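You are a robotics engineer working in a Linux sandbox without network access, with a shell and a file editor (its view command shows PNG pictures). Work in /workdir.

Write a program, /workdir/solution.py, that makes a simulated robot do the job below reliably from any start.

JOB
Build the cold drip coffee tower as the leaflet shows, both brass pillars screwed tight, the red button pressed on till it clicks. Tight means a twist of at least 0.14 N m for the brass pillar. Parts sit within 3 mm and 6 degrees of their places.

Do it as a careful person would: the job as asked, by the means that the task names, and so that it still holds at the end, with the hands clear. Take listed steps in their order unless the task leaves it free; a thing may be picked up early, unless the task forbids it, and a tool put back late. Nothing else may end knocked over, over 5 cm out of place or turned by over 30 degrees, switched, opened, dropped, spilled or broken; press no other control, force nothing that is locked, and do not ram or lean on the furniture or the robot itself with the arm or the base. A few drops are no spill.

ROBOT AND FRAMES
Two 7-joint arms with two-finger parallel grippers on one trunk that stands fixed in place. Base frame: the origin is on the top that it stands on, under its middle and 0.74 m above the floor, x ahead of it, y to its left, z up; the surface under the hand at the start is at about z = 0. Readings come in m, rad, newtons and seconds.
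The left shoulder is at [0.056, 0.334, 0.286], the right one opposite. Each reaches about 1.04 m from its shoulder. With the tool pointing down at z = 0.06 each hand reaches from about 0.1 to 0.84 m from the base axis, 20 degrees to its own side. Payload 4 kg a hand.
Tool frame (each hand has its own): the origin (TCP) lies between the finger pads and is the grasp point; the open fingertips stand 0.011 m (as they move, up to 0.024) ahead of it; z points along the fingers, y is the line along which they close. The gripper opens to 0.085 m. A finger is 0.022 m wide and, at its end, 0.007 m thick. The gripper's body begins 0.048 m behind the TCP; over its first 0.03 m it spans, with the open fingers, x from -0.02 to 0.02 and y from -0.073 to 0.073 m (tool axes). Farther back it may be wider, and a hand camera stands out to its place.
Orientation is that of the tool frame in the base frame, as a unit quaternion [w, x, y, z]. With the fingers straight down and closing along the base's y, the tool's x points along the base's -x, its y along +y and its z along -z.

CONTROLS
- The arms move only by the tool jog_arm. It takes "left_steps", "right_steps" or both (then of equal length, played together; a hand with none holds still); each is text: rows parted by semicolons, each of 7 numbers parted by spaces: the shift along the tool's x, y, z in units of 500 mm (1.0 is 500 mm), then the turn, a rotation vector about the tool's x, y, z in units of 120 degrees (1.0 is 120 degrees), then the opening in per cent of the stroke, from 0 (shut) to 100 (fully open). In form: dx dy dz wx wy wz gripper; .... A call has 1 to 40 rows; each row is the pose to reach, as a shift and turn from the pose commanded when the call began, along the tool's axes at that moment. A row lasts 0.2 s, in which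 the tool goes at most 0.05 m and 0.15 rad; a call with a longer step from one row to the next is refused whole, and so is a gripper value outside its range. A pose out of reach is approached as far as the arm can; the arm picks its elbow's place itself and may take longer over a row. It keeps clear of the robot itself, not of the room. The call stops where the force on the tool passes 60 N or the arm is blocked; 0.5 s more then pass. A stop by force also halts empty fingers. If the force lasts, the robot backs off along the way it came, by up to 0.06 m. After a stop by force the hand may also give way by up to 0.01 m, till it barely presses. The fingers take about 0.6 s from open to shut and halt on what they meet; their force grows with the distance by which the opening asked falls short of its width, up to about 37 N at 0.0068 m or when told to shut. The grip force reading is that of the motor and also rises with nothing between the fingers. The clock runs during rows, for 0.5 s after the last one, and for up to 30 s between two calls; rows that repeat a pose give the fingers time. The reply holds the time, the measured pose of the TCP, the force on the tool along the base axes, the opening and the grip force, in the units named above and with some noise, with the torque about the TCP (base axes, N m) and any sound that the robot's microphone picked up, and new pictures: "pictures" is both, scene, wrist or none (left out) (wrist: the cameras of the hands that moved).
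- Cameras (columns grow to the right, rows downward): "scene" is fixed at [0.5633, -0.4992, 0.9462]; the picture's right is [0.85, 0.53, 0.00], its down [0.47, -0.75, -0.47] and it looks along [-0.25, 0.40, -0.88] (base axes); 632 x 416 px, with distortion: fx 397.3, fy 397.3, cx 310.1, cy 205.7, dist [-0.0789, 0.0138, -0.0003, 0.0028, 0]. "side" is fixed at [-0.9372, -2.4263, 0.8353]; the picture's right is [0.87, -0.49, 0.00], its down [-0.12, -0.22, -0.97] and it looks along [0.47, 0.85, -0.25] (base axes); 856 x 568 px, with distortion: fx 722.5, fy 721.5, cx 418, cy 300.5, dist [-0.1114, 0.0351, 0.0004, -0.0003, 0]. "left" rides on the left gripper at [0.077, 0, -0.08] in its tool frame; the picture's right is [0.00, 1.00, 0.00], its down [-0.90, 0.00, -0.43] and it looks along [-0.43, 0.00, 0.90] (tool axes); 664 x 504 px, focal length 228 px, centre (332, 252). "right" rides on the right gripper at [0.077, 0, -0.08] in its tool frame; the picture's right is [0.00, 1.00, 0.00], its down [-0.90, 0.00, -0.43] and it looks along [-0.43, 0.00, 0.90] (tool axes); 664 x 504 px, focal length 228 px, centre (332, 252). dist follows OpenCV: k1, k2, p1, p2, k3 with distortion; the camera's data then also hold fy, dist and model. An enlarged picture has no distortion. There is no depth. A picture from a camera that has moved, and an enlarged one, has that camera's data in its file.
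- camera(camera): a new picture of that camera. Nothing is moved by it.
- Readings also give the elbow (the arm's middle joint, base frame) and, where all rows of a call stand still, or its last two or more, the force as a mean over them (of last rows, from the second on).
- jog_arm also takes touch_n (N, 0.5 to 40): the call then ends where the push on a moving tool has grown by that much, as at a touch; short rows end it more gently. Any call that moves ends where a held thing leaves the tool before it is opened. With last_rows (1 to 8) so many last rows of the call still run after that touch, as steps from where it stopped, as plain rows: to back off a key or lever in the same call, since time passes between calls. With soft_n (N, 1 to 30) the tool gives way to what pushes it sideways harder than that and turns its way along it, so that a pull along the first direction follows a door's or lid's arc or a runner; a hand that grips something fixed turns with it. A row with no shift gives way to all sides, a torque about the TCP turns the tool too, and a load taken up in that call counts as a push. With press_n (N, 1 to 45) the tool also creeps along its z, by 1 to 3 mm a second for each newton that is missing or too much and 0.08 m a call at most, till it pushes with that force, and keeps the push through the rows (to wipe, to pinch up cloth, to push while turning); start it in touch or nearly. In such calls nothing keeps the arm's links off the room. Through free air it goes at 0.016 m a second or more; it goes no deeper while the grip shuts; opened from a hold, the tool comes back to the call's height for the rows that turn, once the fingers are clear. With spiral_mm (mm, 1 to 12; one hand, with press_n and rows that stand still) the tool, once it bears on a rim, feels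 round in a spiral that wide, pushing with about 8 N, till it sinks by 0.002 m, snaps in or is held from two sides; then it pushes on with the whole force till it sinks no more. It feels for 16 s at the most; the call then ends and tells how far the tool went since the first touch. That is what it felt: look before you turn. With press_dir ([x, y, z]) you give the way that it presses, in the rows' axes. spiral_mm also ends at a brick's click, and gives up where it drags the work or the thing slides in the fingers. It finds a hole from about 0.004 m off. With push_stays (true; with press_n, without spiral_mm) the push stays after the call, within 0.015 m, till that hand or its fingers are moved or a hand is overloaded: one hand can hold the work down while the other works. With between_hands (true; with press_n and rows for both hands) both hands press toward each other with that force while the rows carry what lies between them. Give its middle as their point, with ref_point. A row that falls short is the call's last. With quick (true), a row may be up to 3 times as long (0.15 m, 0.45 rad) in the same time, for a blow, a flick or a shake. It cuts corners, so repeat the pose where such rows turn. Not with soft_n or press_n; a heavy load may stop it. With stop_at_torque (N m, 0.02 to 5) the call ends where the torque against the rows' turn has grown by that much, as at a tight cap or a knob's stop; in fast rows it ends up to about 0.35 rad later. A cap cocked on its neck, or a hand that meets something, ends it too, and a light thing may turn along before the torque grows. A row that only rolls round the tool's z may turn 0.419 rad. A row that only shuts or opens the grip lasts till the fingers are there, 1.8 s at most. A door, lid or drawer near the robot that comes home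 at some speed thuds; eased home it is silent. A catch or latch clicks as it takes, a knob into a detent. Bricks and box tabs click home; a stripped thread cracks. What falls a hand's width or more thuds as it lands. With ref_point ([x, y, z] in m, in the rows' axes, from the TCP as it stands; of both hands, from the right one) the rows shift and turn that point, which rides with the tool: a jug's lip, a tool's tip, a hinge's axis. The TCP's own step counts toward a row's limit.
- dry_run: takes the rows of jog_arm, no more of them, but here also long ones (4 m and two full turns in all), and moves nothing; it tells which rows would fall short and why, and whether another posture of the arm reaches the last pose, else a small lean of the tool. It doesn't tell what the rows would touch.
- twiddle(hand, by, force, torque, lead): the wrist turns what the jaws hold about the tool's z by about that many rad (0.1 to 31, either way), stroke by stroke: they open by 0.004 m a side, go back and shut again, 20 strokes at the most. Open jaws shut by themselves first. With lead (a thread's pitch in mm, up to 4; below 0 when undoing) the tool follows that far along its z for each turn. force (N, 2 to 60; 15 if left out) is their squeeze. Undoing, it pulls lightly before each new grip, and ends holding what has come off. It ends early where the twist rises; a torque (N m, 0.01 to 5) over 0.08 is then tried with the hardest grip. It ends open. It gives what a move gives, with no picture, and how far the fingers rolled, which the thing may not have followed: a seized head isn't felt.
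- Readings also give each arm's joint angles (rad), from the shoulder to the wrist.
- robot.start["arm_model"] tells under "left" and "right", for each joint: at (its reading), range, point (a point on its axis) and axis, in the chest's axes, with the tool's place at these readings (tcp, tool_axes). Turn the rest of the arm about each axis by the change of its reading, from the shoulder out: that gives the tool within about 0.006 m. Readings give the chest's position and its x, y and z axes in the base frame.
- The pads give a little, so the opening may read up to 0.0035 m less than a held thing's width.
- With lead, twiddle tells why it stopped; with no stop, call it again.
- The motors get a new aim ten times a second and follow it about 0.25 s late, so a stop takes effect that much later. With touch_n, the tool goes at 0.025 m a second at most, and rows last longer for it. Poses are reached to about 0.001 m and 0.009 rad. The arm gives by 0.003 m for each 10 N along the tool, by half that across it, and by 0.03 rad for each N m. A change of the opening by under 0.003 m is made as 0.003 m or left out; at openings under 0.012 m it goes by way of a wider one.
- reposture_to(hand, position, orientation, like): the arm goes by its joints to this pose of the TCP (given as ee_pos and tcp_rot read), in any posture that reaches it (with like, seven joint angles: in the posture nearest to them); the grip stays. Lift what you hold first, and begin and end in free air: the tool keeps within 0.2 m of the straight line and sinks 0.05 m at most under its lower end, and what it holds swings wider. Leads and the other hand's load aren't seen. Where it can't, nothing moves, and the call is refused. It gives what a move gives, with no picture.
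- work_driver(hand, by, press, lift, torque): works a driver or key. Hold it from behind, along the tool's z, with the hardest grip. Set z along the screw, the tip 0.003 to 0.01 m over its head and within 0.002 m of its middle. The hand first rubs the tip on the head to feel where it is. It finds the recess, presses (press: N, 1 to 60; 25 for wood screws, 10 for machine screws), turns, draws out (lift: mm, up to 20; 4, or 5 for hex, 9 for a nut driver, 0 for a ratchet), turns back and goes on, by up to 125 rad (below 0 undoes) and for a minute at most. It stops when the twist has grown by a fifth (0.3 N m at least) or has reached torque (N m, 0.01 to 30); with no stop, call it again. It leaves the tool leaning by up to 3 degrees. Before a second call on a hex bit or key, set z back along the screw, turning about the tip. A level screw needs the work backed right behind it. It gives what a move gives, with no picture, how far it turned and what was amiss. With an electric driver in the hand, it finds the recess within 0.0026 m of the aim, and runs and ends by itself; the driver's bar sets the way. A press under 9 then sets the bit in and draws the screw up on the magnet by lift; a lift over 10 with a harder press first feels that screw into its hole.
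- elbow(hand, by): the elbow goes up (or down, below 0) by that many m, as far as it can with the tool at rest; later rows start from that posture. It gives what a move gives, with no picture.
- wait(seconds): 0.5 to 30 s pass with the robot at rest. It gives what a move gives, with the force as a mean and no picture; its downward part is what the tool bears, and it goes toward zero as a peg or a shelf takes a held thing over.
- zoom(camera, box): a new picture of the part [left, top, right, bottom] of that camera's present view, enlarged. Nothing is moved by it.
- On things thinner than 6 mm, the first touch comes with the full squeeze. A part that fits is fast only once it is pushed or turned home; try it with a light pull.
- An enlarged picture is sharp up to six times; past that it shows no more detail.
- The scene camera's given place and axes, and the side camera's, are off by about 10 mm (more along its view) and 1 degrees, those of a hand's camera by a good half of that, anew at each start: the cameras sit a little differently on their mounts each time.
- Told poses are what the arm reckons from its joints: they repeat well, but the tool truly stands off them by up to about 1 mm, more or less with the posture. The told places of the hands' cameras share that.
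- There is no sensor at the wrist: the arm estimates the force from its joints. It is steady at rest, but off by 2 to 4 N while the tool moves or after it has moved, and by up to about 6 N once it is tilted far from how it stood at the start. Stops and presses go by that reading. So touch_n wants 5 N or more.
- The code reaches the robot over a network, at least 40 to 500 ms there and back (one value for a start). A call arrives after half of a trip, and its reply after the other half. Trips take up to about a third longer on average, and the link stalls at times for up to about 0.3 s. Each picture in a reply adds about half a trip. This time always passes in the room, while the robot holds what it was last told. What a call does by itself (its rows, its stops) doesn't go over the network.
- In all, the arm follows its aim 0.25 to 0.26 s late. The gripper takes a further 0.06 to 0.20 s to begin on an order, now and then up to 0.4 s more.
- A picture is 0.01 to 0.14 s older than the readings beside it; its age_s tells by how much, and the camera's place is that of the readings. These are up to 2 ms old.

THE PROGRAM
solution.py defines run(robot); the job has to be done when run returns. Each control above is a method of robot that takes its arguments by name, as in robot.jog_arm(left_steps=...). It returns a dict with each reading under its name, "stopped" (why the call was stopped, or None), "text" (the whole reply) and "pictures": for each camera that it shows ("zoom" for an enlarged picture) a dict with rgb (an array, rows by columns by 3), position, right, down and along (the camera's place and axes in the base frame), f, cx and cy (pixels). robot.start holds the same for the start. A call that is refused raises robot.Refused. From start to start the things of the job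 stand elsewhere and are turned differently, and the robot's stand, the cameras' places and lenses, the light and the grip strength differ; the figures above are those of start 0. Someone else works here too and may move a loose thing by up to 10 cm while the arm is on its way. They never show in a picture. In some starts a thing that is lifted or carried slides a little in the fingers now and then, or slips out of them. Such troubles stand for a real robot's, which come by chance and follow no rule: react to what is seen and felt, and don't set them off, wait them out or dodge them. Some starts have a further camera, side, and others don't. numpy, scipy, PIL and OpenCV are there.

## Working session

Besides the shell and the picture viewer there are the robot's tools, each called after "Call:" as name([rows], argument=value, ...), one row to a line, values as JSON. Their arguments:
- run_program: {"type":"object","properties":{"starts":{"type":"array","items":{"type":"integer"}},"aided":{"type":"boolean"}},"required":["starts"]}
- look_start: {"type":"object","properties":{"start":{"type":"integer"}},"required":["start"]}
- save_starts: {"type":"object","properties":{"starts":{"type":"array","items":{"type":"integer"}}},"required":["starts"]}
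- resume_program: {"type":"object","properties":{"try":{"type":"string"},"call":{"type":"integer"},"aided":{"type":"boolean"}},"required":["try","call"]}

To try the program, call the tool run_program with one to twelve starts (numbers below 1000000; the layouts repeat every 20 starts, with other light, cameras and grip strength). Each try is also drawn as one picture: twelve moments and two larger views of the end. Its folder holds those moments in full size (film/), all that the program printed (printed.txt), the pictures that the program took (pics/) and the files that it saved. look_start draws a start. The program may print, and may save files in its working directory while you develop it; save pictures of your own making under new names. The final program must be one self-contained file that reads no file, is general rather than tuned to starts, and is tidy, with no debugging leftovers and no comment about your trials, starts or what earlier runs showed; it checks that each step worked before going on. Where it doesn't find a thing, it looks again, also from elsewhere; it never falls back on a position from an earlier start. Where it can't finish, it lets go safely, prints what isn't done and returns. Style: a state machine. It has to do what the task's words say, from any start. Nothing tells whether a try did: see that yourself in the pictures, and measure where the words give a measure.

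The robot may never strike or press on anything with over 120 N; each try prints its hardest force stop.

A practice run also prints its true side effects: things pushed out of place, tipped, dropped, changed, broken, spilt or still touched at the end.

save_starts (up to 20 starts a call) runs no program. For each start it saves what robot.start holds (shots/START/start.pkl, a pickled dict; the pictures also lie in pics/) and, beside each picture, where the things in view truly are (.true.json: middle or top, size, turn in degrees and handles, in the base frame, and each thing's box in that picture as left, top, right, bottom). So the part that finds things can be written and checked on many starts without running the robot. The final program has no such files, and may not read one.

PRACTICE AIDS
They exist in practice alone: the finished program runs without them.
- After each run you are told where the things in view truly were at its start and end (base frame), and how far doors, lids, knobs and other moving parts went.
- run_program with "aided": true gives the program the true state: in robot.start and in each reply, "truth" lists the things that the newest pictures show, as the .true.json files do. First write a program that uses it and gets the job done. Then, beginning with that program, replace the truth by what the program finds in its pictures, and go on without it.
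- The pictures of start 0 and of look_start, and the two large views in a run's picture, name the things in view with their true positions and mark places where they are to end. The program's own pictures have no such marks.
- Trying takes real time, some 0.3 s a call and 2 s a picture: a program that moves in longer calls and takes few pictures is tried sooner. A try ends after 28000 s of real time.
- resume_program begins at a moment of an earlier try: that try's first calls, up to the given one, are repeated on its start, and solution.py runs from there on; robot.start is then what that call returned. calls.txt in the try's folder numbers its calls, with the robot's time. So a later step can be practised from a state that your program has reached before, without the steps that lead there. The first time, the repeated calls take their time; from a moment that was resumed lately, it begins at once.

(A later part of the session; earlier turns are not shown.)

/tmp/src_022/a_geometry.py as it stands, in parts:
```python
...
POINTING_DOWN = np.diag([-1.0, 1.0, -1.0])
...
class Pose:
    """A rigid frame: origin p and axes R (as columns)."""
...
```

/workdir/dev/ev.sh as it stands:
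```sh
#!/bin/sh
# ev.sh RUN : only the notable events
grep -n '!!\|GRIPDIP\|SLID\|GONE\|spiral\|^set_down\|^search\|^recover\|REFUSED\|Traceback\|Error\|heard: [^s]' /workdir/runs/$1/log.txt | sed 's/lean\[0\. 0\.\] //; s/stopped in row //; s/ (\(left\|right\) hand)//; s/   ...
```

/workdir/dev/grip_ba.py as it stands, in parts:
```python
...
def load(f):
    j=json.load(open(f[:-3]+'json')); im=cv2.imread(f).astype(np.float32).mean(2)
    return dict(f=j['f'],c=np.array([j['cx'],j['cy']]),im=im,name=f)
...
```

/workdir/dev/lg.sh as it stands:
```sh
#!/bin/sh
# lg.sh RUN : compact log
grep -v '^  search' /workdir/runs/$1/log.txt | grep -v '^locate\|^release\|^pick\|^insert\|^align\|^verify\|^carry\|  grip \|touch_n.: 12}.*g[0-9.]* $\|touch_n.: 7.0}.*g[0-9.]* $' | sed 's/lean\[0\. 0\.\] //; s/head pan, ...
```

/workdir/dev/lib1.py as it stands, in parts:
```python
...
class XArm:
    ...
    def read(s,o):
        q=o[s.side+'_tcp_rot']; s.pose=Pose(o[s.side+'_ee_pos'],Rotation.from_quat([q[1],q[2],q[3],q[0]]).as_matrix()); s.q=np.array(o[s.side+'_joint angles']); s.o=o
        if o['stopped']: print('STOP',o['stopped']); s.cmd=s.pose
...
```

```bash
cd /workdir; sh dev/lg.sh 022_start61 230 | sed -n 1,70p; ls runs/022_start61/*.jpg
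```

```text
calibrate right #0 t0 real0 cpu0 mb96
survey right #6 t3.3 real10 cpu1 mb127
 #17 t15.0 elbow {'hand': 'right', 'by': 0.013007409068704012} p[ 221.5 -190.9 310.5] F[0.8, 1.7, 1.6] w85.2 g0.0 
== approach coaster right #28 t22.5 real170 cpu43 mb304
 #30 t61.1 elbow {'hand': 'right', 'by': 0.03591393068438564} p[ 235.6 -226.1 184.6] F[-1.2, 0.5, 2.0] w85.2 g0.0 
 plan left yaw -50 open 82 q [-0.14 0.49 -1.37 2.27 0.52 0.98 2.44]
 near 0.83 coaster[186. 170.6 16. ] lean[0. 0.]
 fit#36 measure_part coaster[186.2 170.5 15.9] d[ 0.2 -0. -0.1] tool-d[-0.1 0.1 0.1] ev[0.75]
 load#41 coaster[186. 170.3 55.8] lean[-0. -0.] tool-d[0. 0. 0.] -0.4:[0.69] -1.9:[0.67] -6.0:[0.43] -14.5:[0.31]
 yaw 120 q [ 0.3 0.17 -0.89 2.21 0.24 0.69 -0.3 ] grip 58.0
 load#43 coaster[205.1 54.3 151.4] lean[-0.1 -0.1] tool-d[-1.6 0.1 8.7] 0.0:[0.39] -4.9:[0.39] -8.8:[0.5] -17.0:[0.33] SLID
 fit#44 track_tower base[235. 1.1 0.8] yaw 120.6 d[ 0.2 -1.2 0.2] tool-d[ 1.1 0.4 -0. ] ev[0.68]
 fit#45 measure_mate base[235. 0.9 0.8] yaw 120.6 d[ 0.1 -0.2 -0. ] tool-d[0.2 0. 0.1] ev[0.8]
 fit#49 side_view base[234.3 0.9 0.2] yaw 120.6 d[-0.7 -0.2 -0.7] tool-d[-0.3 0.7 0.6] ev[0.42]
 load#49 coaster[234.4 0.5 31.9] lean[-0.2 0.3] tool-d[ 0.5 0.3 -2.5] 2.5:[0.39, 0.16] -0.9:[0.39, 0.18] -13.1:[0.21, 0.06] -19.1:[0.12, 0.12]
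 #51 t97.4 jog_arm {'touch_n': 7.0} p[234.9 1.9 45.2] F[0.3, 1.7, 4.0] w58.0 g36.2 7: TOUCH
 RESULT coaster off [-0.2 0.4 -2.6]
 fit#56 side_view base[234.4 1. 0. ] yaw 120.6 d[-0.6 -0. -0.8] tool-d[-0.4 0.5 0.7] ev[0.55]
 fit#56 inspect coaster[237. -0.1 18.6] lean[-1.5 0. ] d[ 2. -1. -0.2] tool-d[ 1.8 -1.2 0.5] ev[0.81, 0.69]
== approach carafe left #56 t101.2 real291 cpu47 mb304
 plan right yaw 130 open 80 q [-2.54 -0.48 -1.92 2.12 -0.57 0.93 0.08]
 near 0.52 carafe[ 366.8 -405.2 8. ] lean[0. 0.]
 fit#62 measure_part carafe[ 366.7 -404.8 8.1] d[-0.1 0.4 0.1] tool-d[-0.4 -0.2 -0.1] ev[0.5]
 load#67 carafe[ 367. -404. 47.9] lean[-0.2 -0.1] tool-d[0. 0. 0.] -0.0:[0.4] -0.4:[0.35] -11.2:[0.1] -18.4:[0.08]
 yaw -80 q [-1.65 -0.26 -2.41 2.03 -0.23 0.93 1.11] grip 55.2
 load#69 carafe[247. -58.9 158. ] lean[ 0.3 -0.3] tool-d[0. 0. 0.] -0.4:[0.35] -0.9:[0.32] -6.3:[0.24] -18.3:[0.17]
 fit#70 track_tower base[234.5 2.5 0.7] yaw 120.5 d[-0.4 1.4 -0.1] tool-d[ 1.5 -0.2 0.1] ev[0.7]
 fit#71 measure_mate coaster[236.8 0.9 18.7] d[ 0.2 -0.4 0. ] tool-d[-0.4 0.1 -0. ] ev[0.83]
 fit#75 side_view base[234.9 1.7 1. ] yaw 120.5 d[ 0.4 -0.8 0.3] tool-d[-0.9 0.3 -0.3] ev[0.35]
 load#75 carafe[237.5 2. 36.4] lean[0.2 0.8] tool-d[ 1.6 0.4 -1.3] 1.3:[0.5, 0.53] 1.2:[0.52, 0.53] -15.4:[0.2, 0.17] -16.2:[0.19, 0.17]
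 #77 t137.3 jog_arm {'touch_n': 7.0} p[237.2 -0.5 61.7] F[0.0, 0.0, 1.2] w55.2 g36.0 5: TOUCH
 #78 t145.9 jog_arm {'press_n': 10, 'spiral_mm': 3, 'press_dir': [-0.014113283799118692, -0.0017516402571344483, 0.9998988683746046]} p[233.4 2.8 59.2] F[-2.1, 0.7, 2.6] w55.2 g36.1 the right tool went since the first touch: [-0.0
 RESULT carafe off [-3.4 3.3 -0.1]
 fit#83 side_view base[235. 1.5 0.9] yaw 120.5 d[ 0.5 -0.9 0.2] tool-d[-1. 0.3 -0.2] ev[0.44]
 fit#83 inspect carafe[233.4 4.7 24.6] lean[-0.1 0.2] d[-3.4 3.8 -0.3] tool-d[ 4.4 -2.6 0.3] ev[0.65, 0.55]
 fit#86 side_view base[235. 1.7 0.9] yaw 120.5 d[ 0.5 -0.8 0.2] tool-d[-0.7 -0.6 -0.2] ev[0.49]
 fit#86 inspect carafe[233.6 2.7 23.7] lean[-0.2 0.1] d[-3.2 1.8 -1.2] tool-d[3.6 0.7 1.2] ev[0.42, 0.53]
 fit#86 inspect carafe[233.2 5.1 24.6] lean[ 0.1 -0.1] d[-3.6 4.1 -3.3] tool-d[4.7 2.8 3.3] ev[0.69, 0.53]
 fit#86 inspect carafe[233.2 5.1 24.6] lean[ 0.1 -0.1] d[ -3.6 4.1 -10.3] tool-d[ 4.7 2.8 10.3] ev[0.69, 0.53]
 fit#86 inspect carafe[231.1 4.6 41.3] lean[-2.2 0.3] d[-5.7 3.6 -3.6] tool-d[6.6 1.6 3.6] ev[0.34, 0.1]
 !! Trouble it isn't firmly in its place yet
recover carafe right #86 t152.6 real415 cpu52 mb304
== approach carafe right #88 t155.4 real418 cpu52 mb304
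 plan left yaw 133 open 80 q [ 0.52 0.46 -0.76 1.97 0.41 0.87 -0.68]
 near 0.12 carafe[263.7 28.3 53.9] lean[-48.3 -30.7]
 near 0.16 carafe[195.5 156.1 8. ] lean[0. 0.]
 near 0.05 carafe[251.1 151.7 14.5] lean[ 10.8 -11. ]
 near 0.11 carafe[307.5 149.7 14.8] lean[16.8 1.8]
 !! Trouble it is no longer where it was
recover carafe left #96 t175.2 real455 cpu57 mb304
search carafe left #98 t178.6 real457 cpu57 mb304
 near 0.25 carafe[184.8 185.2 38.3] lean[ 0. -57.2]
 near 0.21 carafe[315.1 177.9 37.3] lean[ 0. -57.2]
 near 0.26 carafe[270. 180.7 38.2] lean[ -0. -57.2]
 #118 t222.2 elbow {'hand': 'right', 'by': 0.039910165772352624} p[ 503.5 -415.9 339.5] F[0.6, -0.7, 0.7] w85.2 g0.0 
 near 0.02 carafe[433.5 207.5 28.4] lean[ 54.5 -17.7]
 near 0.24 carafe[184.1 188. 35.4] lean[ -0. -57.2]
 !! Trouble it is nowhere to be seen
recover carafe left #131 t275.4 real673 cpu138 mb304
search carafe left #133 t298.5 real697 cpu138 mb304
 #136 t307.0 elbow {'hand': 'right', 'by': 0.026196877684336872} p[435.1 -18.1 311.2] F[-1.1, 1.1, 1.7] w85.2 g0.2 
== approach carafe left #157 t327.6 real777 cpu162 mb304
 plan left yaw -105 open 80 q [-0.27 0.73 0.19 1.62 -0.89 1.28 -0.49]
 near 0.08 carafe[566.5 189. 6.7] lean[-12.7 11.3]
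 near 0.09 carafe[567.5 194.3 6.9] lean[-16.3 -0.2]
 !! Trouble it is no longer where it was
recover carafe left #162 t369.5 real825 cpu164 mb304
search carafe left #164 t372.9 real827 cpu164 mb304
 #173 t399.8 elbow {'hand': 'right', 'by': 0.02913821876417233} p[ 461.4 -101.9 310.2] F[-1.2, 0.5, -0.7] w85.2 g0.0 
 near 0.12 carafe[ 447.6 -191.7 27.4] lean[-51.8 24.4]
runs/022_start61/f036_measure_part_coaster1.jpg
runs/022_start61/f041_load_coaster.jpg
runs/022_start61/f043_load_coaster.jpg
runs/022_start61/f044_track_tower_base2.jpg
runs/022_start61/f045_measure_mate_base3.jpg
runs/022_start61/f049_load_coaster.jpg
runs/022_start61/f049_side_view_base4.jpg
runs/022_start61/f056_inspect_coaster6.jpg
runs/022_start61/f056_side_view_base5.jpg
runs/022_start61/f062_measure_part_carafe7.jpg
runs/022_start61/f067_load_carafe.jpg
runs/022_start61/f069_load_carafe.jpg
runs/022_start61/f070_track_tower_base8.jpg
runs/022_start61/f071_measure_mate_coaster9.jpg
runs/022_start61/f075_load_carafe.jpg
runs/022_start61/f075_side_view_base10.jpg
runs/022_start61/f083_inspect_carafe12.jpg
runs/022_start61/f083_side_view_base11.jpg
runs/022_start61/f086_inspect_carafe14.jpg
runs/022_start61/f086_inspect_carafe15.jpg
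runs/022_start61/f086_inspect_carafe16.jpg
runs/022_start61/f086_inspect_carafe17.jpg
runs/022_start61/f086_side_view_base13.jpg
```

```bash
cd /workdir; python3 - <<'EOF'
import cv2,numpy as np
a=[cv2.imread('runs/022_start75/'+f) for f in('f047_load_coaster.jpg','f054_inspect_coaster6.jpg')]
cv2.imwrite('dev/t.png',np.vstack(a))
EOF
```

```text
(no output)
```

View /workdir/dev/t.png

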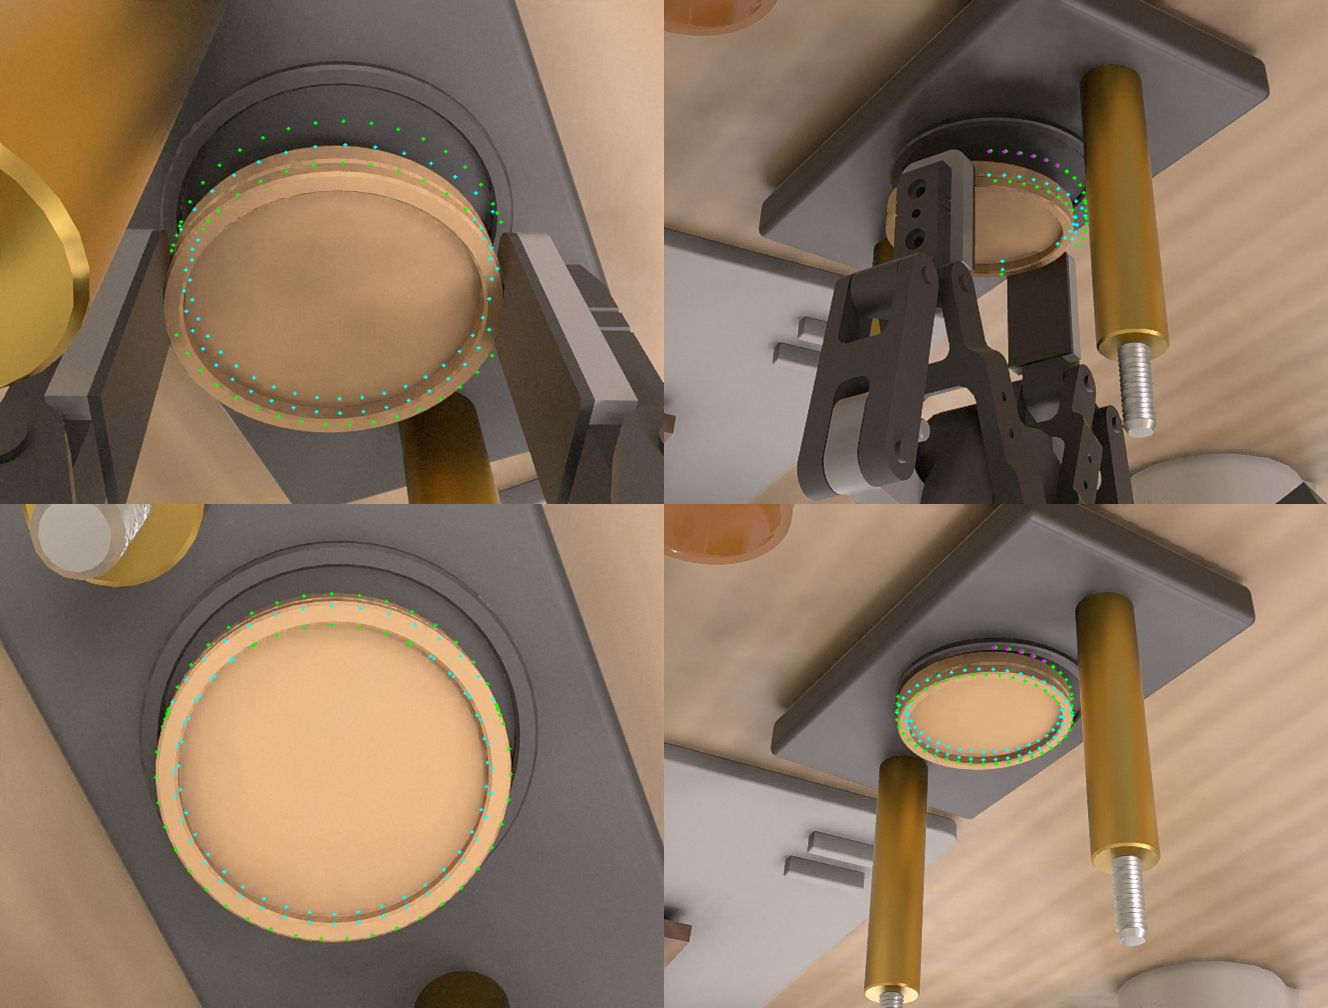

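```bash
cd /workdir; cat > /tmp/t.py <<'EOF'
exec(open('/workdir/dev/common.py').read())
np.set_printoptions(precision=2)
for r in sorted(glob.glob('runs/022_start*')):
    C=pickle.load(open(r+'/calls.pkl','rb'))
    for i,(n,name,k,o) in enumerate(C):
        if isinstance(o,dict) and 'spiral_mm' in k:
            h='left' if 'left_steps' in k else 'right'
            j=i-1
            while 'touch_n' not in C[j][2] or C[j][3]['stopped']: j-=1
            R=Rotation.from_quat(np.roll(o[h+'_tcp_rot'],-1)).as_matrix()
            F=np.array(o[h+'_wrist_force'])-C[j][3][h+'_wrist_force']; T=np.array(o[h+'_ft_torque'])-C[j][3][h+'_ft_torque']
            print(r[-2:],n,h[0],'p',np.array(o[h+'_ee_pos'])*1e3,'yaw %.0f'%np.degrees(Pose(R=R@POINTING_DOWN).yaw),'x.z %.2f'%R[2,0],'F',F@R,'T',T@R,'lever',(np.cross(F,T)/(F@F))@R*1e3, o['text'].split('first touch:')[-1].split('\n')[0][:90])
EOF
python3 /tmp/t.py
```

```text
61 78 r p [233.4   2.8  59.2] yaw -79 x.z 0.00 F [ 0.64 -2.22 -1.39] T [-0.47  0.03  0.1 ] lever [ -24.92   81.92 -142.08]  [-0.0039, 0.0033, -0.0025]
62 366 l p [239.7  45.6 210.5] yaw 40 x.z -0.53 F [-0.68 -0.24 -1.46] T [-0.01  0.19 -0.04] lever [108.44  -2.68 -50.42]  [-0.0028, -0.0002, -0.0133]
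63 200 l p [239.9  95.9 166.9] yaw 80 x.z -0.00 F [-3.21  0.24 -0.19] T [-0.    0.4  -0.09] lever [   5.12  -28.75 -122.16]  [-0.001, 0.0005, -0.0002]
64 52 r p [208.1 100.1  41.5] yaw -5 x.z 0.00 F [ 1.32  9.75 -6.11] T [ 0.34 -0.03 -0.04] lever [ -4.19 -15.04 -24.92]  [0.0009, -0.0031, 0.0001]
64 54 r p [208.7 102.5  40.4] yaw 0 x.z -0.00 F [ 2.26  0.42 -8.21] T [-0.01 -0.15  0.21] lever [-15.74  -5.64  -4.63]  [0.0009, 0.0019, -0.0003]
64 69 r p [209.3 102.2  40.8] yaw -5 x.z 0.00 F [ 6.74 -0.98 -7.5 ] T [-0.32 -0.11 -0.05] lever [ -7.71  26.76 -10.43]  [0.002, -0.0013, 0.0001]
64 71 r p [207.4 101.2  40.6] yaw -1 x.z 0.01 F [-0.94  0.22 -6.41] T [-0.05 -0.11  0.11] lever [-16.05  10.56   2.73]  [-0.0015, -0.0007, 0.0]
64 86 r p [206.2 101.9  40.7] yaw -9 x.z -0.00 F [-6.87  0.96 -8.47] T [ 0.18  0.15 -0.1 ] lever [ 10.1  -18.21 -10.25]  [-0.001, -0.0004, 0.0]
64 88 r p [207.7 103.   40.6] yaw -6 x.z 0.00 F [-0.76  3.13 -8.09] T [0.37 0.34 0.08] lever [ 40.22 -38.22 -18.55]  [0.0015, 0.0014, 0.0001]
64 102 r p [209.2 102.1  41.3] yaw -10 x.z 0.03 F [ 2.43  0.5  -0.42] T [ 0.26 -0.25  0.13] lever [  -6.35  -65.49 -115.71]  [0.0017, 0.0, 0.0004]
64 104 r p [208.3 102.3  40.8] yaw -6 x.z 0.00 F [ 2.19  2.48 -6.8 ] T [ 0.19  0.07 -0.16] lever [  1.44 -16.34  -5.51]  [-0.0006, 0.0002, -0.0003]
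64 117 r p [207.5 100.8  41. ] yaw -10 x.z 0.03 F [-2.24  0.21 -5.47] T [-0.36 -0.6   0.09] lever [-93.32  61.5   40.48]  [-0.0004, -0.0017, 0.0]
64 119 r p [207.2 100.9  40.7] yaw -5 x.z 0.00 F [-0.17 -1.19 -9.7 ] T [-0.33 -0.1   0.23] lever [-13.13  34.02  -3.94]  [0.0001, -0.0001, -0.0002]
64 132 r p [207.3 100.8  41.2] yaw -9 x.z 0.02 F [2.09 1.26 2.05] T [ 0.17 -0.47 -0.09] lever [  83.79   53.07 -117.85]  [-0.0007, -0.0014, 0.0001]
64 134 r p [206.5 102.   40.7] yaw -4 x.z 0.01 F [-0.06 -0.4  -5.3 ] T [ 0.4  -0.47  0.02] lever [-87.72 -75.28   6.62]  [-0.0005, 0.0011, -0.0002]
64 147 r p [207.5 101.2  40.9] yaw -11 x.z -0.00 F [ -2.99   1.12 -11.09] T [ 0.43  0.1  -0.2 ] lever [  6.63 -40.05  -5.82]  [0.0012, -0.0014, -0.0001]
64 149 r p [206.4 102.6  40.7] yaw -6 x.z 0.01 F [-0.12 -1.61 -7.2 ] T [-0.59 -0.21 -0.1 ] lever [-24.68  78.4  -17.09]  [-0.0003, 0.0016, 0.0001]
64 163 r p [207.1 101.   40.7] yaw -11 x.z 0.00 F [-0.95  8.04 -5.35] T [ 0.1   0.22 -0.16] lever [ -1.27  -7.34 -10.81]  [0.0003, -0.0018, 0.0]
64 359 r p [208.3 102.6 137.8] yaw 10 x.z -0.00 F [-0.01 -1.73 -1.  ] T [-0.1  -0.05  0.  ] lever [-12.29  25.95 -44.68]  [0.0002, -0.0009, -0.0127]
64 361 r p [207.9 100.4 138.9] yaw 11 x.z -0.01 F [ 2.11  3.71 -0.51] T [-0.09 -0.24  0.03] lever [ 0.02 -1.26 -9.15]  [-0.0004, -0.0022, 0.0011]
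66 54 l p [280.9 107.2  43.9] yaw 152 x.z 0.11 F [ 0.32 -2.11 -6.82] T [-0.05 -0.33  0.05] lever [-46.35   5.88  -4.01]  [-0.0003, -0.0005, 0.0001]
66 56 l p [282.8 111.2  44.1] yaw 155 x.z 0.12 F [-2.15  3.2  -4.8 ] T [ 0.42 -0.2   0.12] lever [-15.11 -46.86 -24.47]  [0.0023, 0.0038, 0.0002]
66 69 l p [280.6 108.6  43.8] yaw 163 x.z 0.12 F [ 2.93  2.57 -6.51] T [ 0.22 -0.57 -0.12] lever [-70.36 -18.51 -39.02]  [-0.0006, 0.0001, -0.0002]
66 71 l p [280.6 109.3  44. ] yaw 161 x.z 0.12 F [ 2.76 -1.26 -6.33] T [-0.09 -0.61  0.33] lever [-86.73  -7.23 -36.33]  [0.0001, 0.0005, 0.0001]
66 87 l p [280.  107.9  43.7] yaw 161 x.z 0.12 F [ 3.23  1.68 -6.17] T [ 0.14 -0.66 -0.1 ] lever [-83.34 -10.03 -46.37]  [-0.0011, -0.0007, 0.0]
66 89 l p [281.1 107.4  44. ] yaw 164 x.z 0.12 F [-0.97 -3.29 -7.68] T [-0.2  -0.38  0.29] lever [-54.55  26.03  -4.25]  [0.0009, -0.0011, 0.0001]
66 104 l p [279.8 108.3  43.3] yaw 163 x.z 0.11 F [  3.62   1.64 -10.27] T [ 0.56 -0.57 -0.06] lever [-49.15 -45.66 -24.61]  [-0.001, -0.0001, -0.0004]
66 106 l p [276.8 102.2  43.7] yaw 165 x.z 0.12 F [ 3.29  3.55 -8.05] T [ 0.22 -0.35 -0.04] lever [-33.22 -18.92 -21.93]  [-0.0031, -0.0062, 0.0003]
66 122 l p [282.9 109.7  42.3] yaw 164 x.z 0.09 F [ 1.91 -2.2  -4.06] T [-0.1  -0.4   0.32] lever [-92.78  -7.66 -39.46]  [0.0015, 0.0016, 0.0]
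67 325 l p [311.3  -0.8 209.4] yaw 80 x.z -0.14 F [-0.06  0.05 -2.72] T [-0.07 -0.02 -0.04] lever [-7.14 25.65  0.59]  [-0.0007, 0.0003, -0.0117]
67 391 r p [313.2  51.  224.8] yaw 133 x.z 0.13 F [ -4.16  -5.86 -10.06] T [-0.18  0.25 -0.01] lever [ 16.46  11.44 -13.47]  [-0.0034, -0.0088, 0.0006]
67 393 r p [313.4  49.2 224.9] yaw 134 x.z 0.13 F [-1.43 -2.68 -8.62] T [0.02 0.18 0.06] lever [17.13 -1.31 -2.43]  [0.0004, -0.0022, 0.0004]
67 408 r p [317.2  60.  215.5] yaw 124 x.z 0.13 F [ 0.94  3.74 -4.32] T [ 0.37  0.19 -0.02] lever [ 21.72 -47.58 -36.45]  [0.0012, 0.0011, -0.0068]
77 51 l p [273.4  60.2  44.8] yaw 122 x.z 0.13 F [ 1.67  0.79 -6.64] T [-0.11 -0.52 -0.09] lever [-73.63  19.15 -16.23]  [-0.0001, -0.001, 0.0003]
77 53 l p [274.9  63.4  45.1] yaw 122 x.z 0.13 F [-5.45  2.52 -9.52] T [ 0.14 -0.05  0.05] lever [-2.61 -8.63 -0.79]  [0.0011, 0.0017, 0.0001]
77 69 l p [274.   59.8  45.4] yaw 121 x.z 0.14 F [-3.99 -0.88 -8.75] T [-0.1   0.03  0.09] lever [ 1.98 13.14 -2.23]  [0.0009, -0.0011, 0.0005]
77 71 l p [273.5  62.   44.6] yaw 119 x.z 0.13 F [ 1.8   3.06 -5.01] T [ 0.38 -0.21 -0.11] lever [-37.37 -44.58 -40.6 ]  [-0.0004, 0.001, -0.0003]
77 84 l p [273.4  63.   44.6] yaw 119 x.z 0.13 F [ 2.93  5.29 -6.06] T [ 0.61 -0.65 -0.17] lever [-66.2  -43.35 -69.79]  [-0.0002, 0.0014, -0.0002]
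77 86 l p [272.7  64.4  44.4] yaw 121 x.z 0.13 F [  2.72   3.55 -11.14] T [ 0.4  -0.78 -0.14] lever [-63.52 -28.16 -24.46]  [-0.0016, 0.0004, -0.0002]
77 100 l p [272.5  57.8  44.6] yaw 124 x.z 0.12 F [ 2.05 -4.09 -6.72] T [-0.27 -0.47 -0.02] lever [-45.99  28.51 -31.36]  [-0.0013, -0.0025, 0.0002]
77 102 l p [274.9  64.7  44.1] yaw 123 x.z 0.12 F [-1.4   3.43 -6.83] T [ 0.29 -0.   -0.  ] lever [ -0.8  -33.04 -16.43]  [0.004, 0.0078, -0.0005]
77 115 l p [276.1  60.5  43.5] yaw 123 x.z 0.10 F [-1.87 -0.22 -7.03] T [-0.05 -0.2   0.14] lever [-27.56  11.7    6.95]  [0.0011, 0.0007, 0.0002]
77 117 l p [266.2  62.1  44.4] yaw 124 x.z 0.12 F [ 2.99  0.19 -5.99] T [-0.34  0.03 -0.05] lever [ 4.36 49.13  3.77]  [-0.0098, 0.0016, 0.0009]
77 131 l p [275.5  58.3  41.4] yaw 124 x.z 0.07 F [-2.49  2.75 -7.21] T [ 0.16 -0.03 -0.07] lever [ -6.05 -19.95  -5.51]  [0.0015, -0.0022, -0.0015]
```

```bash
cd /workdir; for s in 62 63 64 65 66 67 73 77; do echo == $s; sh dev/ev.sh 022_start$s 190 | grep -v 'spiral\|recover coaster\|it stays . mm'; done
```

```text
== 62
215: load#225 chamber[188.5 54.7 112.3] lean[ 0.1 -0.2] tool-d[ 0.6 -0.1 4.8] -4.8:[0.44, 0.44] -4.9:[0.46, 0.43] -5.0:[0.48, 0.42] -18.7:[0.14, 0.13] SLID
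294: load#305 deck[191.8 48.7 197.5] lean[0.2 0.2] yaw 1.6 tool-d[1.8 0.2 5.9] -5.9:[0.77, 0.78] -5.9:[0.77, 0.78] -6.0:[0.77, 0.78] -14.3:[0.11, 0.08] SLID
454: load#473 lid[185.9 -9.7 287.4] lean[0.2 0.8] tool-d[-0.2 0.3 3.6] -0.4:[0.27] -3.6:[0.36] -5.6:[0.32] -20.9:[0.06] SLID
460: load#480 lid[190.9 53.6 260.8] lean[-0.2 -0.4] tool-d[ 1.2 0.4 -2.9] 2.9:[0.36, 0.28] 1.0:[0.41, 0.18] -9.2:[0.12, 0.05] -17.9:[0.09, 0.0] SLID
== 63
86: !! Trouble it is not under the hand
87:recover collar right #91 t157.8 real463 cpu61 mb304
== 64
342:set_down chamber right #329 t988.6 real2112 cpu82 mb306
370:recover chamber right #361 t1055.8 real2249 cpu86 mb306
380: load#371 chamber[208.8 103.5 109.7] lean[-0. 0.2] tool-d[-0.2 0.2 3. ] -3.0:[0.29, 0.39] -3.1:[0.29, 0.38] -7.5:[0.16, 0.07] -18.3:[0.1, 0.12] SLID
606: !! Trouble it is not under the hand
607:recover lid left #596 t1403.4 real2938 cpu113 mb306
== 65
== 66
281: load#279 chamber[232.1 137.3 222.9] lean[-0.6 0.6] tool-d[-1.3 -0.1 6.3] -0.5:[0.38] -4.9:[0.58] -6.4:[0.58] -14.2:[0.26] SLID
361: load#358 deck[232.2 64.2 234.1] lean[0.5 0. ] yaw -23.4 tool-d[0.3 0.7 3.9] -0.6:[0.32] -3.9:[0.56] -9.4:[0.17] -19.0:[0.08] SLID
493: load#489 tank[344.2 107.7 273.1] lean[-0.8 -0.1] tool-d[-2.9 -0.4 18.6] 0.1:[0.14] -2.7:[0.19] -13.2:[0.22] -18.8:[0.37] SLID
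498: load#495 tank[285.8 108.8 204.4] lean[-0.7 -0.1] tool-d[-1.4 -0.2 3.4] -3.5:[0.51, 0.39] -3.6:[0.55, 0.44] -8.2:[0.36, 0.13] -21.9:[0.34, 0.05] SLID
== 67
359: !! Trouble it is not under the hand
360:recover seat right #364 t752.2 real1527 cpu106 mb302
378: load#381 seat[277.4 102.7 233.2] lean[0.1 0. ] tool-d[-1.7 -0.3 6.9] -0.1:[0.3] -4.7:[0.37] -7.0:[0.37] -18.5:[0.2] SLID
391:recover seat right #393 t817.3 real1711 cpu114 mb303
== 73
115: #120 t201.8 jog_arm {} p[306.5 425.3 73.3] F[-0.9, -1.1, -0.4] w50.7 g0.0 3: the held thing left the tool; the commanded pose is now the measured one GRIPDIP 32.6->0.0
116: !! Slip the deck slipped out of the fingers
117:recover lower deck left #120 t201.8 real552 cpu62 mb299
118:search lower deck left #122 t204.1 real555 cpu62 mb299
300: load#303 deck[173.7 133.9 232.3] lean[-0.1 -0.6] yaw -86.0 tool-d[0.3 1.1 4.3] -0.1:[0.18] -4.3:[0.61] -7.0:[0.41] -15.4:[0.13] SLID
== 77
318: !! Trouble it is not under the hand
319:recover filter right #312 t914.2 real1937 cpu81 mb302
```

```bash
cd /workdir; ls runs/022_start77/film runs/022_start66/film | head -40; ls runs/022_start77/*load_coaster* runs/022_start66/*load_coaster*| head -30; python3 - <<'EOF'
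import cv2,numpy as np,glob
a=[cv2.imread(f) for f in('runs/022_start77/f048_load_coaster.jpg',[f for f in sorted(glob.glob('runs/022_start66/*load_coaster*')) if cv2.imread(f).shape[1]>700][0])]
cv2.imwrite('dev/t.png',np.vstack(a))
EOF
```

```text
runs/022_start66/film:
00_0s.png
01_26s.png
02_92s.png
03_139s.png
04_210s.png
05_282s.png
06_359s.png
07_446s.png
08_619s.png
09_809s.png
10_999s.png
11_1223s.png

runs/022_start77/film:
00_0s.png
01_28s.png
02_90s.png
03_148s.png
04_212s.png
05_289s.png
06_404s.png
07_509s.png
08_706s.png
09_939s.png
10_1155s.png
11_1374s.png
runs/022_start66/f043_load_coaster.jpg
runs/022_start66/f045_load_coaster.jpg
runs/022_start66/f051_load_coaster.jpg
runs/022_start66/f058_load_coaster.jpg
runs/022_start66/f060_load_coaster.jpg
runs/022_start66/f066_load_coaster.jpg
runs/022_start66/f073_load_coaster.jpg
runs/022_start66/f075_load_coaster.jpg
runs/022_start66/f082_load_coaster.jpg
runs/022_start66/f091_load_coaster.jpg
runs/022_start66/f093_load_coaster.jpg
runs/022_start66/f101_load_coaster.jpg
runs/022_start66/f108_load_coaster.jpg
runs/022_start66/f110_load_coaster.jpg
runs/022_start66/f119_load_coaster.jpg
runs/022_start77/f040_load_coaster.jpg
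runs/022_start77/f042_load_coaster.jpg
runs/022_start77/f048_load_coaster.jpg
runs/022_start77/f055_load_coaster.jpg
runs/022_start77/f057_load_coaster.jpg
runs/022_start77/f066_load_coaster.jpg
runs/022_start77/f073_load_coaster.jpg
runs/022_start77/f075_load_coaster.jpg
runs/022_start77/f081_load_coaster.jpg
runs/022_start77/f088_load_coaster.jpg
runs/022_start77/f090_load_coaster.jpg
runs/022_start77/f096_load_coaster.jpg
runs/022_start77/f104_load_coaster.jpg
runs/022_start77/f106_load_coaster.jpg
runs/022_start77/f112_load_coaster.jpg
```

View /workdir/dev/t.png

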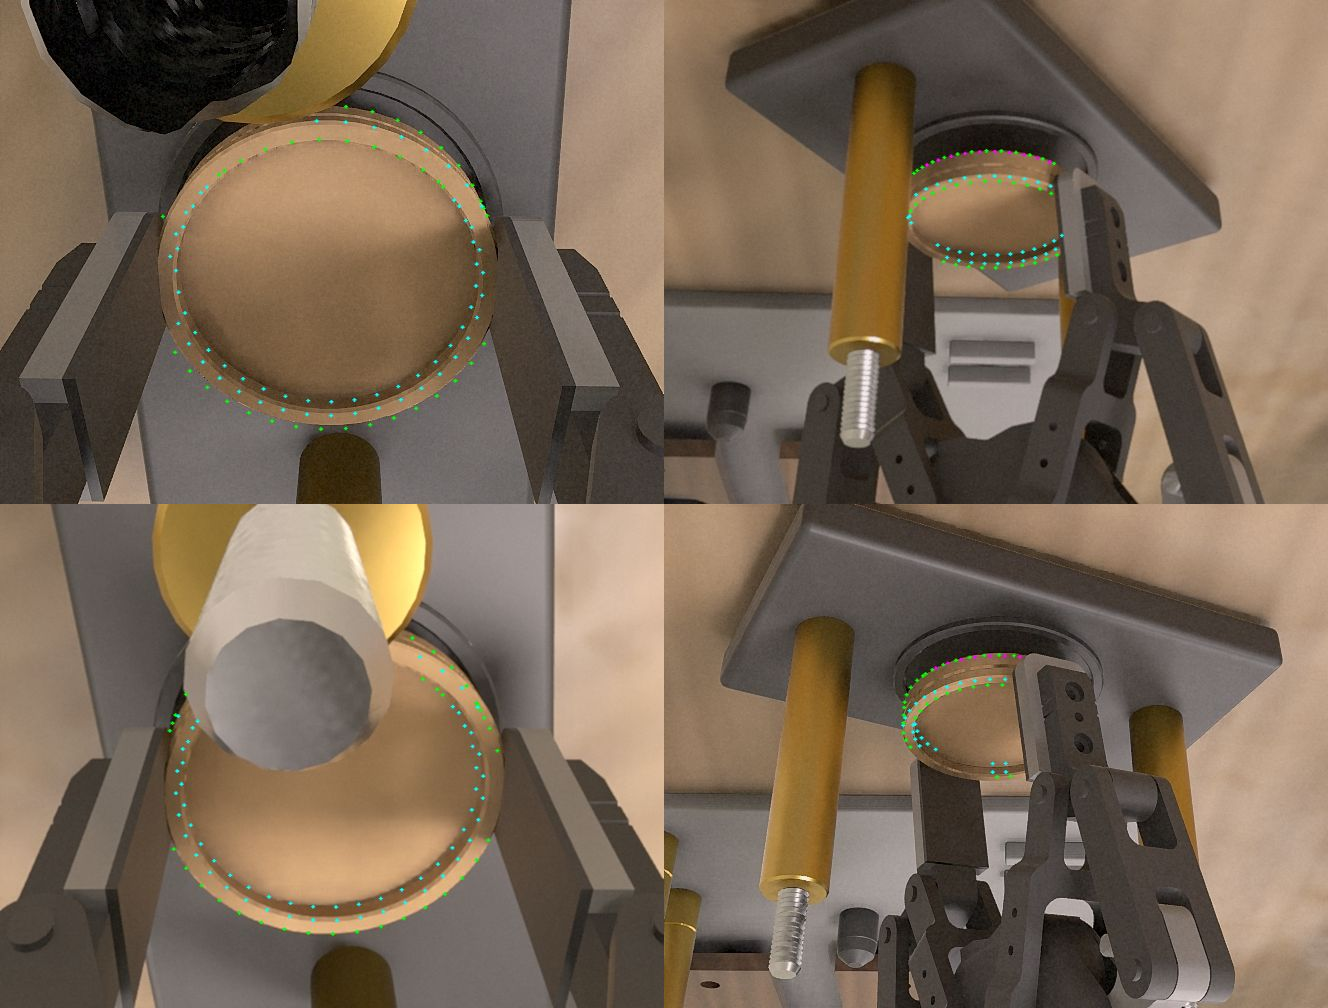

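```bash
cd /workdir; sh dev/lg.sh 022_start64 200 | sed -n 4,36p; echo; for s in 63 64 67 77; do echo == $s; sh dev/lg.sh 022_start$s 200 | grep -B4 -A9 'not under the hand'; done
```

```text
== approach coaster right #28 t30.0 real233 cpu44 mb306
 plan right yaw 0 open 82 q [ 1.02 0.95 -0.72 1.04 0.58 1.34 1.49]
 near 0.83 coaster[209.7 261. 15.9] lean[0. 0.]
 fit#35 measure_part coaster[209.5 261. 15.9] d[-0.2 -0. -0.1] tool-d[ 0.2 -0. 0.1] ev[0.77]
 load#40 coaster[208.8 261.6 56. ] lean[ 0. -0.1] tool-d[0. 0. 0.] 0.4:[0.53] -0.1:[0.53] -8.8:[0.26] -15.7:[0.17]
 yaw -10 q [ 0.64 0.64 -0.77 1.59 0.48 1.11 1.45] grip 58.0
 load#43 coaster[268.5 93.1 154.7] lean[0. 0.4] tool-d[0. 0. 0.] 0.4:[0.52] -0.5:[0.55] -7.7:[0.25] -16.9:[0.2]
 fit#44 track_tower base[207.8 102.6 -2.4] yaw 20.0 d[-1.7 -1.1 0. ] tool-d[ 1.5 -1.4 0. ] ev[0.65]
 fit#45 measure_mate base[207.9 102.6 -2.4] yaw 20.0 d[0.1 0.1 0. ] tool-d[-0.1 0.1 -0. ] ev[0.69]
 fit#49 side_view base[208.6 101.1 -0.7] yaw 20.0 d[ 0.8 -1.4 1.7] tool-d[-1. -1.3 -1.7] ev[0.37]
 load#49 coaster[208.6 102.8 26.2] lean[-0.4 -0.2] tool-d[-0.7 -0. -0.6] 0.6:[0.56, 0.28] 0.4:[0.57, 0.28] -7.4:[0.29, 0.12] -19.0:[0.11, 0.03]
 #51 t108.7 jog_arm {'touch_n': 7.0} p[206.9 102.9 41.7] F[-0.5, -0.5, 2.6] w58.0 g39.7 4: TOUCH
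 #52 t126.0 jog_arm {'press_n': 10, 'spiral_mm': 3, 'press_dir': [-0.006801583897478483, -0.0014626658304761335, 0.9999757992397386]} p[208.1 100.1 41.5] F[0.2, 9.4, 6.6] w58.0 g40.1 the right tool we
 #53 t127.7 jog_arm {'touch_n': 7.0} p[207.9 100.3 41.1] F[-0.4, 2.2, 0.2] w58.0 g39.9 4: TOUCH
 #54 t145.1 jog_arm {'press_n': 10, 'spiral_mm': 3, 'press_dir': [-0.0008401134153111253, -0.019982697664186054, 0.9997999729963545]} p[208.7 102.5 40.4] F[-1.6, 0.1, 8.5] w58.0 g40.0 the right tool w
 !! Trouble it stays 2 mm above its place
recover coaster right #54 t145.1 real421 cpu49 mb306
 load#56 coaster[209.3 100.6 64.3] lean[-0.6 0.5] tool-d[0. 0. 0.] -0.1:[0.56] -1.3:[0.51] -8.6:[0.26] -16.5:[0.2]
 yaw -10 q [ 0.63 0.64 -0.78 1.61 0.49 1.1 1.43] grip 58.0
 load#58 coaster[266.5 91.3 152.8] lean[0. 0.2] tool-d[0. 0. 0.] 0.1:[0.59] -1.0:[0.57] -9.6:[0.29] -13.9:[0.23]
 fit#59 track_tower base[207.9 102.7 -2.4] yaw 19.9 d[0.1 0.1 0. ] tool-d[-0.1 0.1 -0. ] ev[0.66]
 fit#60 measure_mate base[207.9 103. -2.4] yaw 19.9 d[0. 0.3 0. ] tool-d[ 0. 0.3 -0. ] ev[0.69]
 fit#66 side_view base[208.6 101.1 -0.7] yaw 19.9 d[ 0.7 -1.5 1.7] tool-d[-1. -1.4 -1.7] ev[0.36]
 load#66 coaster[208.1 103. 25.8] lean[-0.1 -0.1] tool-d[-0. 0.4 0.1] -0.1:[0.56, 0.22] -0.2:[0.56, 0.21] -8.4:[0.31, 0.12] -18.5:[0.18, 0.02]
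 #68 t165.3 jog_arm {'touch_n': 7.0} p[207.3 103.2 40.6] F[0.6, 0.4, -0.7] w58.0 g39.9 4: TOUCH
 #69 t182.7 jog_arm {'press_n': 10, 'spiral_mm': 3, 'press_dir': [-0.006974976177522847, -0.0007183634115632041, 0.9999754165284923]} p[209.3 102.2 40.8] F[-6.3, 1.7, 6.6] w58.0 g40.3 the right tool w
 #70 t184.2 jog_arm {'touch_n': 7.0} p[209.1 101.9 40.8] F[-1.6, -0.1, 0.2] w58.0 g40.3 4: TOUCH
 #71 t201.4 jog_arm {'press_n': 10, 'spiral_mm': 3, 'press_dir': [-8.80054563372154e-05, -0.001998123883656322, 0.9999979998759922]} p[207.4 101.2 40.6] F[1.5, 2.3, 5.5] w58.0 g40.0 the right tool wen
 !! Trouble it stays 2 mm above its place
recover coaster right #71 t201.4 real542 cpu50 mb306
 load#73 coaster[206.2 100. 64.3] lean[0.2 0.4] tool-d[0. 0. 0.] -0.0:[0.72] -0.9:[0.68] -8.3:[0.41] -17.2:[0.25]
 yaw -9 q [ 0.62 0.65 -0.8 1.6 0.5 1.1 1.44] grip 56.8
 load#75 coaster[266.9 92.3 152.1] lean[0.2 0. ] tool-d[0. 0. 0.] -0.2:[0.65] -1.3:[0.63] -9.3:[0.33] -17.5:[0.18]

== 63
== approach collar left #85 t146.8 real445 cpu59 mb304
 plan right yaw 130 open 70 q [ 0.14 0.51 -0.64 1.84 0.38 0.92 -1.83]
 near 0.87 collar[399.3 -97.4 7.9] lean[0. 0.]
 fit#91 measure_part collar[399.7 -96.4 8. ] d[0.5 1. 0. ] tool-d[-0.4 -1. -0. ] ev[0.03]
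 !! Trouble it is not under the hand
recover collar right #91 t157.8 real463 cpu61 mb304
== approach collar right #93 t160.1 real466 cpu61 mb304
 plan right yaw 110 open 70 q [ 0.22 0.48 -0.54 1.84 0.32 0.9 -2.13]
 near 0.00 collar[ 388. -108.9 8. ] lean[0. 0.]
== approach collar right #96 t163.4 real475 cpu63 mb304
 plan right yaw 120 open 70 q [ 0.02 0.34 -0.64 2.09 0.29 0.79 -1.89]
 near 0.86 collar[ 345.4 -163.3 7.9] lean[0. 0.]
 fit#101 measure_part collar[ 345.8 -164. 7.9] d[ 0.4 -0.7 -0.1] tool-d[0.8 0. 0.1] ev[0.8]
 load#106 collar[ 345.8 -165.3 47.5] lean[-0.2 -0. ] tool-d[0. 0. 0.] 0.2:[0.38] -0.2:[0.42] -6.7:[0.07] -19.4:[0.06]
== 64
== approach lid right #590 t1389.8 real2919 cpu110 mb306
 plan left yaw -170 open 44 q [ 0.12 0.34 -0.5 2.06 0.22 0.8 -0.93]
 near 0.63 lid[353.6 161.6 -0.1] lean[0. 0.]
 fit#596 measure_part lid[355.7 161.9 -0.2] d[ 2.1 0.3 -0.2] tool-d[2.1 0.1 0.2] ev[0.22]
 !! Trouble it is not under the hand
recover lid left #596 t1403.4 real2938 cpu113 mb306
== approach lid left #598 t1406.3 real2942 cpu113 mb306
 plan left yaw -160 open 44 q [ 0.14 0.33 -0.47 2.07 0.21 0.79 -1.08]
 near 0.61 lid[353.9 161.5 -0.1] lean[0. 0.]
 fit#603 measure_part lid[355.7 162.1 -0.2] d[ 1.8 0.6 -0.2] tool-d[1.9 0. 0.2] ev[0.26]
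 load#610 lid[355.9 162.1 39.9] lean[ 0. -0.] tool-d[0. 0. 0.] 0.4:[0.2] -0.3:[0.21] -9.5:[0.06] -18.4:[0.02]
 yaw 160 q [ 0.21 -0.27 -0.68 1.96 -0.17 1.4 -0.49] grip 19.2
 load#612 lid[149.9 124.4 290.1] lean[ 0.1 -0.1] tool-d[0. 0. 0.] 0.1:[0.18] -0.5:[0.2] -8.5:[0.08] -17.1:[0.03]
 fit#613 track_tower deck[205.6 103.1 172.1] yaw 19.5 d[-0.5 -0.2 -0.6] tool-d[-0.4 0.4 0.6] ev[0.41]
== 67
== approach seat left #358 t740.1 real1508 cpu104 mb302
 plan right yaw 100 open 44 q [-0.06 0.66 -0.23 1.44 0.17 1.06 -1.6 ]
 near 0.78 seat[ 581.2 -289.2 0. ] lean[0. 0.]
 fit#364 measure_part seat[ 580.2 -288.9 0. ] d[-1. 0.3 0. ] tool-d[-0.5 1. -0. ] ev[0.0]
 !! Trouble it is not under the hand
recover seat right #364 t752.2 real1527 cpu106 mb302
== approach seat right #366 t754.4 real1530 cpu106 mb302
 plan right yaw 90 open 44 q [-0.04 0.65 -0.19 1.46 0.13 1.04 -1.75]
 near 0.01 seat[ 582.1 -296.8 0.1] lean[0. 0.]
== approach seat right #369 t757.0 real1538 cpu108 mb303
 plan right yaw 98 open 44 q [ 0.23 0.9 -0.09 1.04 0.35 1.54 -1.85]
 near 0.41 seat[ 556.2 -325.2 1. ] lean[12.8 10.2]
 fit#374 measure_part seat[ 556.5 -324.6 0.9] lean[12.9 10.2] d[0.3 0.7 0. ] tool-d[-0.6 -0.3 -0.3] ev[0.34]
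 load#379 seat[ 556.4 -325. 41.1] lean[12.9 10.1] tool-d[0. 0. 0.] 0.1:[0.22] -2.1:[0.25] -6.9:[0.24] -14.8:[0.08]
== 77
== approach filter left #306 t901.3 real1916 cpu79 mb302
 plan right yaw 130 open 36 q [-2.27 -0.41 -2.44 1.99 -0.34 0.87 -0.85]
 near 0.63 filter[ 394.9 -187.2 8.1] lean[0. 0.]
 fit#312 measure_part filter[ 394.4 -187.3 8. ] d[-0.5 -0.1 0. ] tool-d[-0.3 0.5 -0. ] ev[0.01]
 !! Trouble it is not under the hand
recover filter right #312 t914.2 real1937 cpu81 mb302
== approach filter right #314 t917.0 real1939 cpu81 mb302
 plan right yaw 150 open 36 q [-2.35 -0.38 -2.54 2. -0.29 0.84 -0.56]
 near 0.01 filter[ 402.2 -196.6 8.1] lean[0. 0.]
== approach filter right #317 t920.3 real1947 cpu82 mb302
 plan right yaw 180 open 36 q [-2.24 -0.43 -2.66 1.89 -0.25 0.87 -0.29]
 near 0.68 filter[ 388.7 -106.8 8. ] lean[0. 0.]
 fit#322 measure_part filter[ 389.1 -106.5 8. ] d[ 0.4 0.4 -0. ] tool-d[ 0.4 -0.4 0. ] ev[0.75]
 load#327 filter[ 389.3 -106.6 48.9] tool-d[0. 0. 0.] -0.1:[0.66] -0.9:[0.63] -11.3:[0.1] -15.5:[0.07]
```

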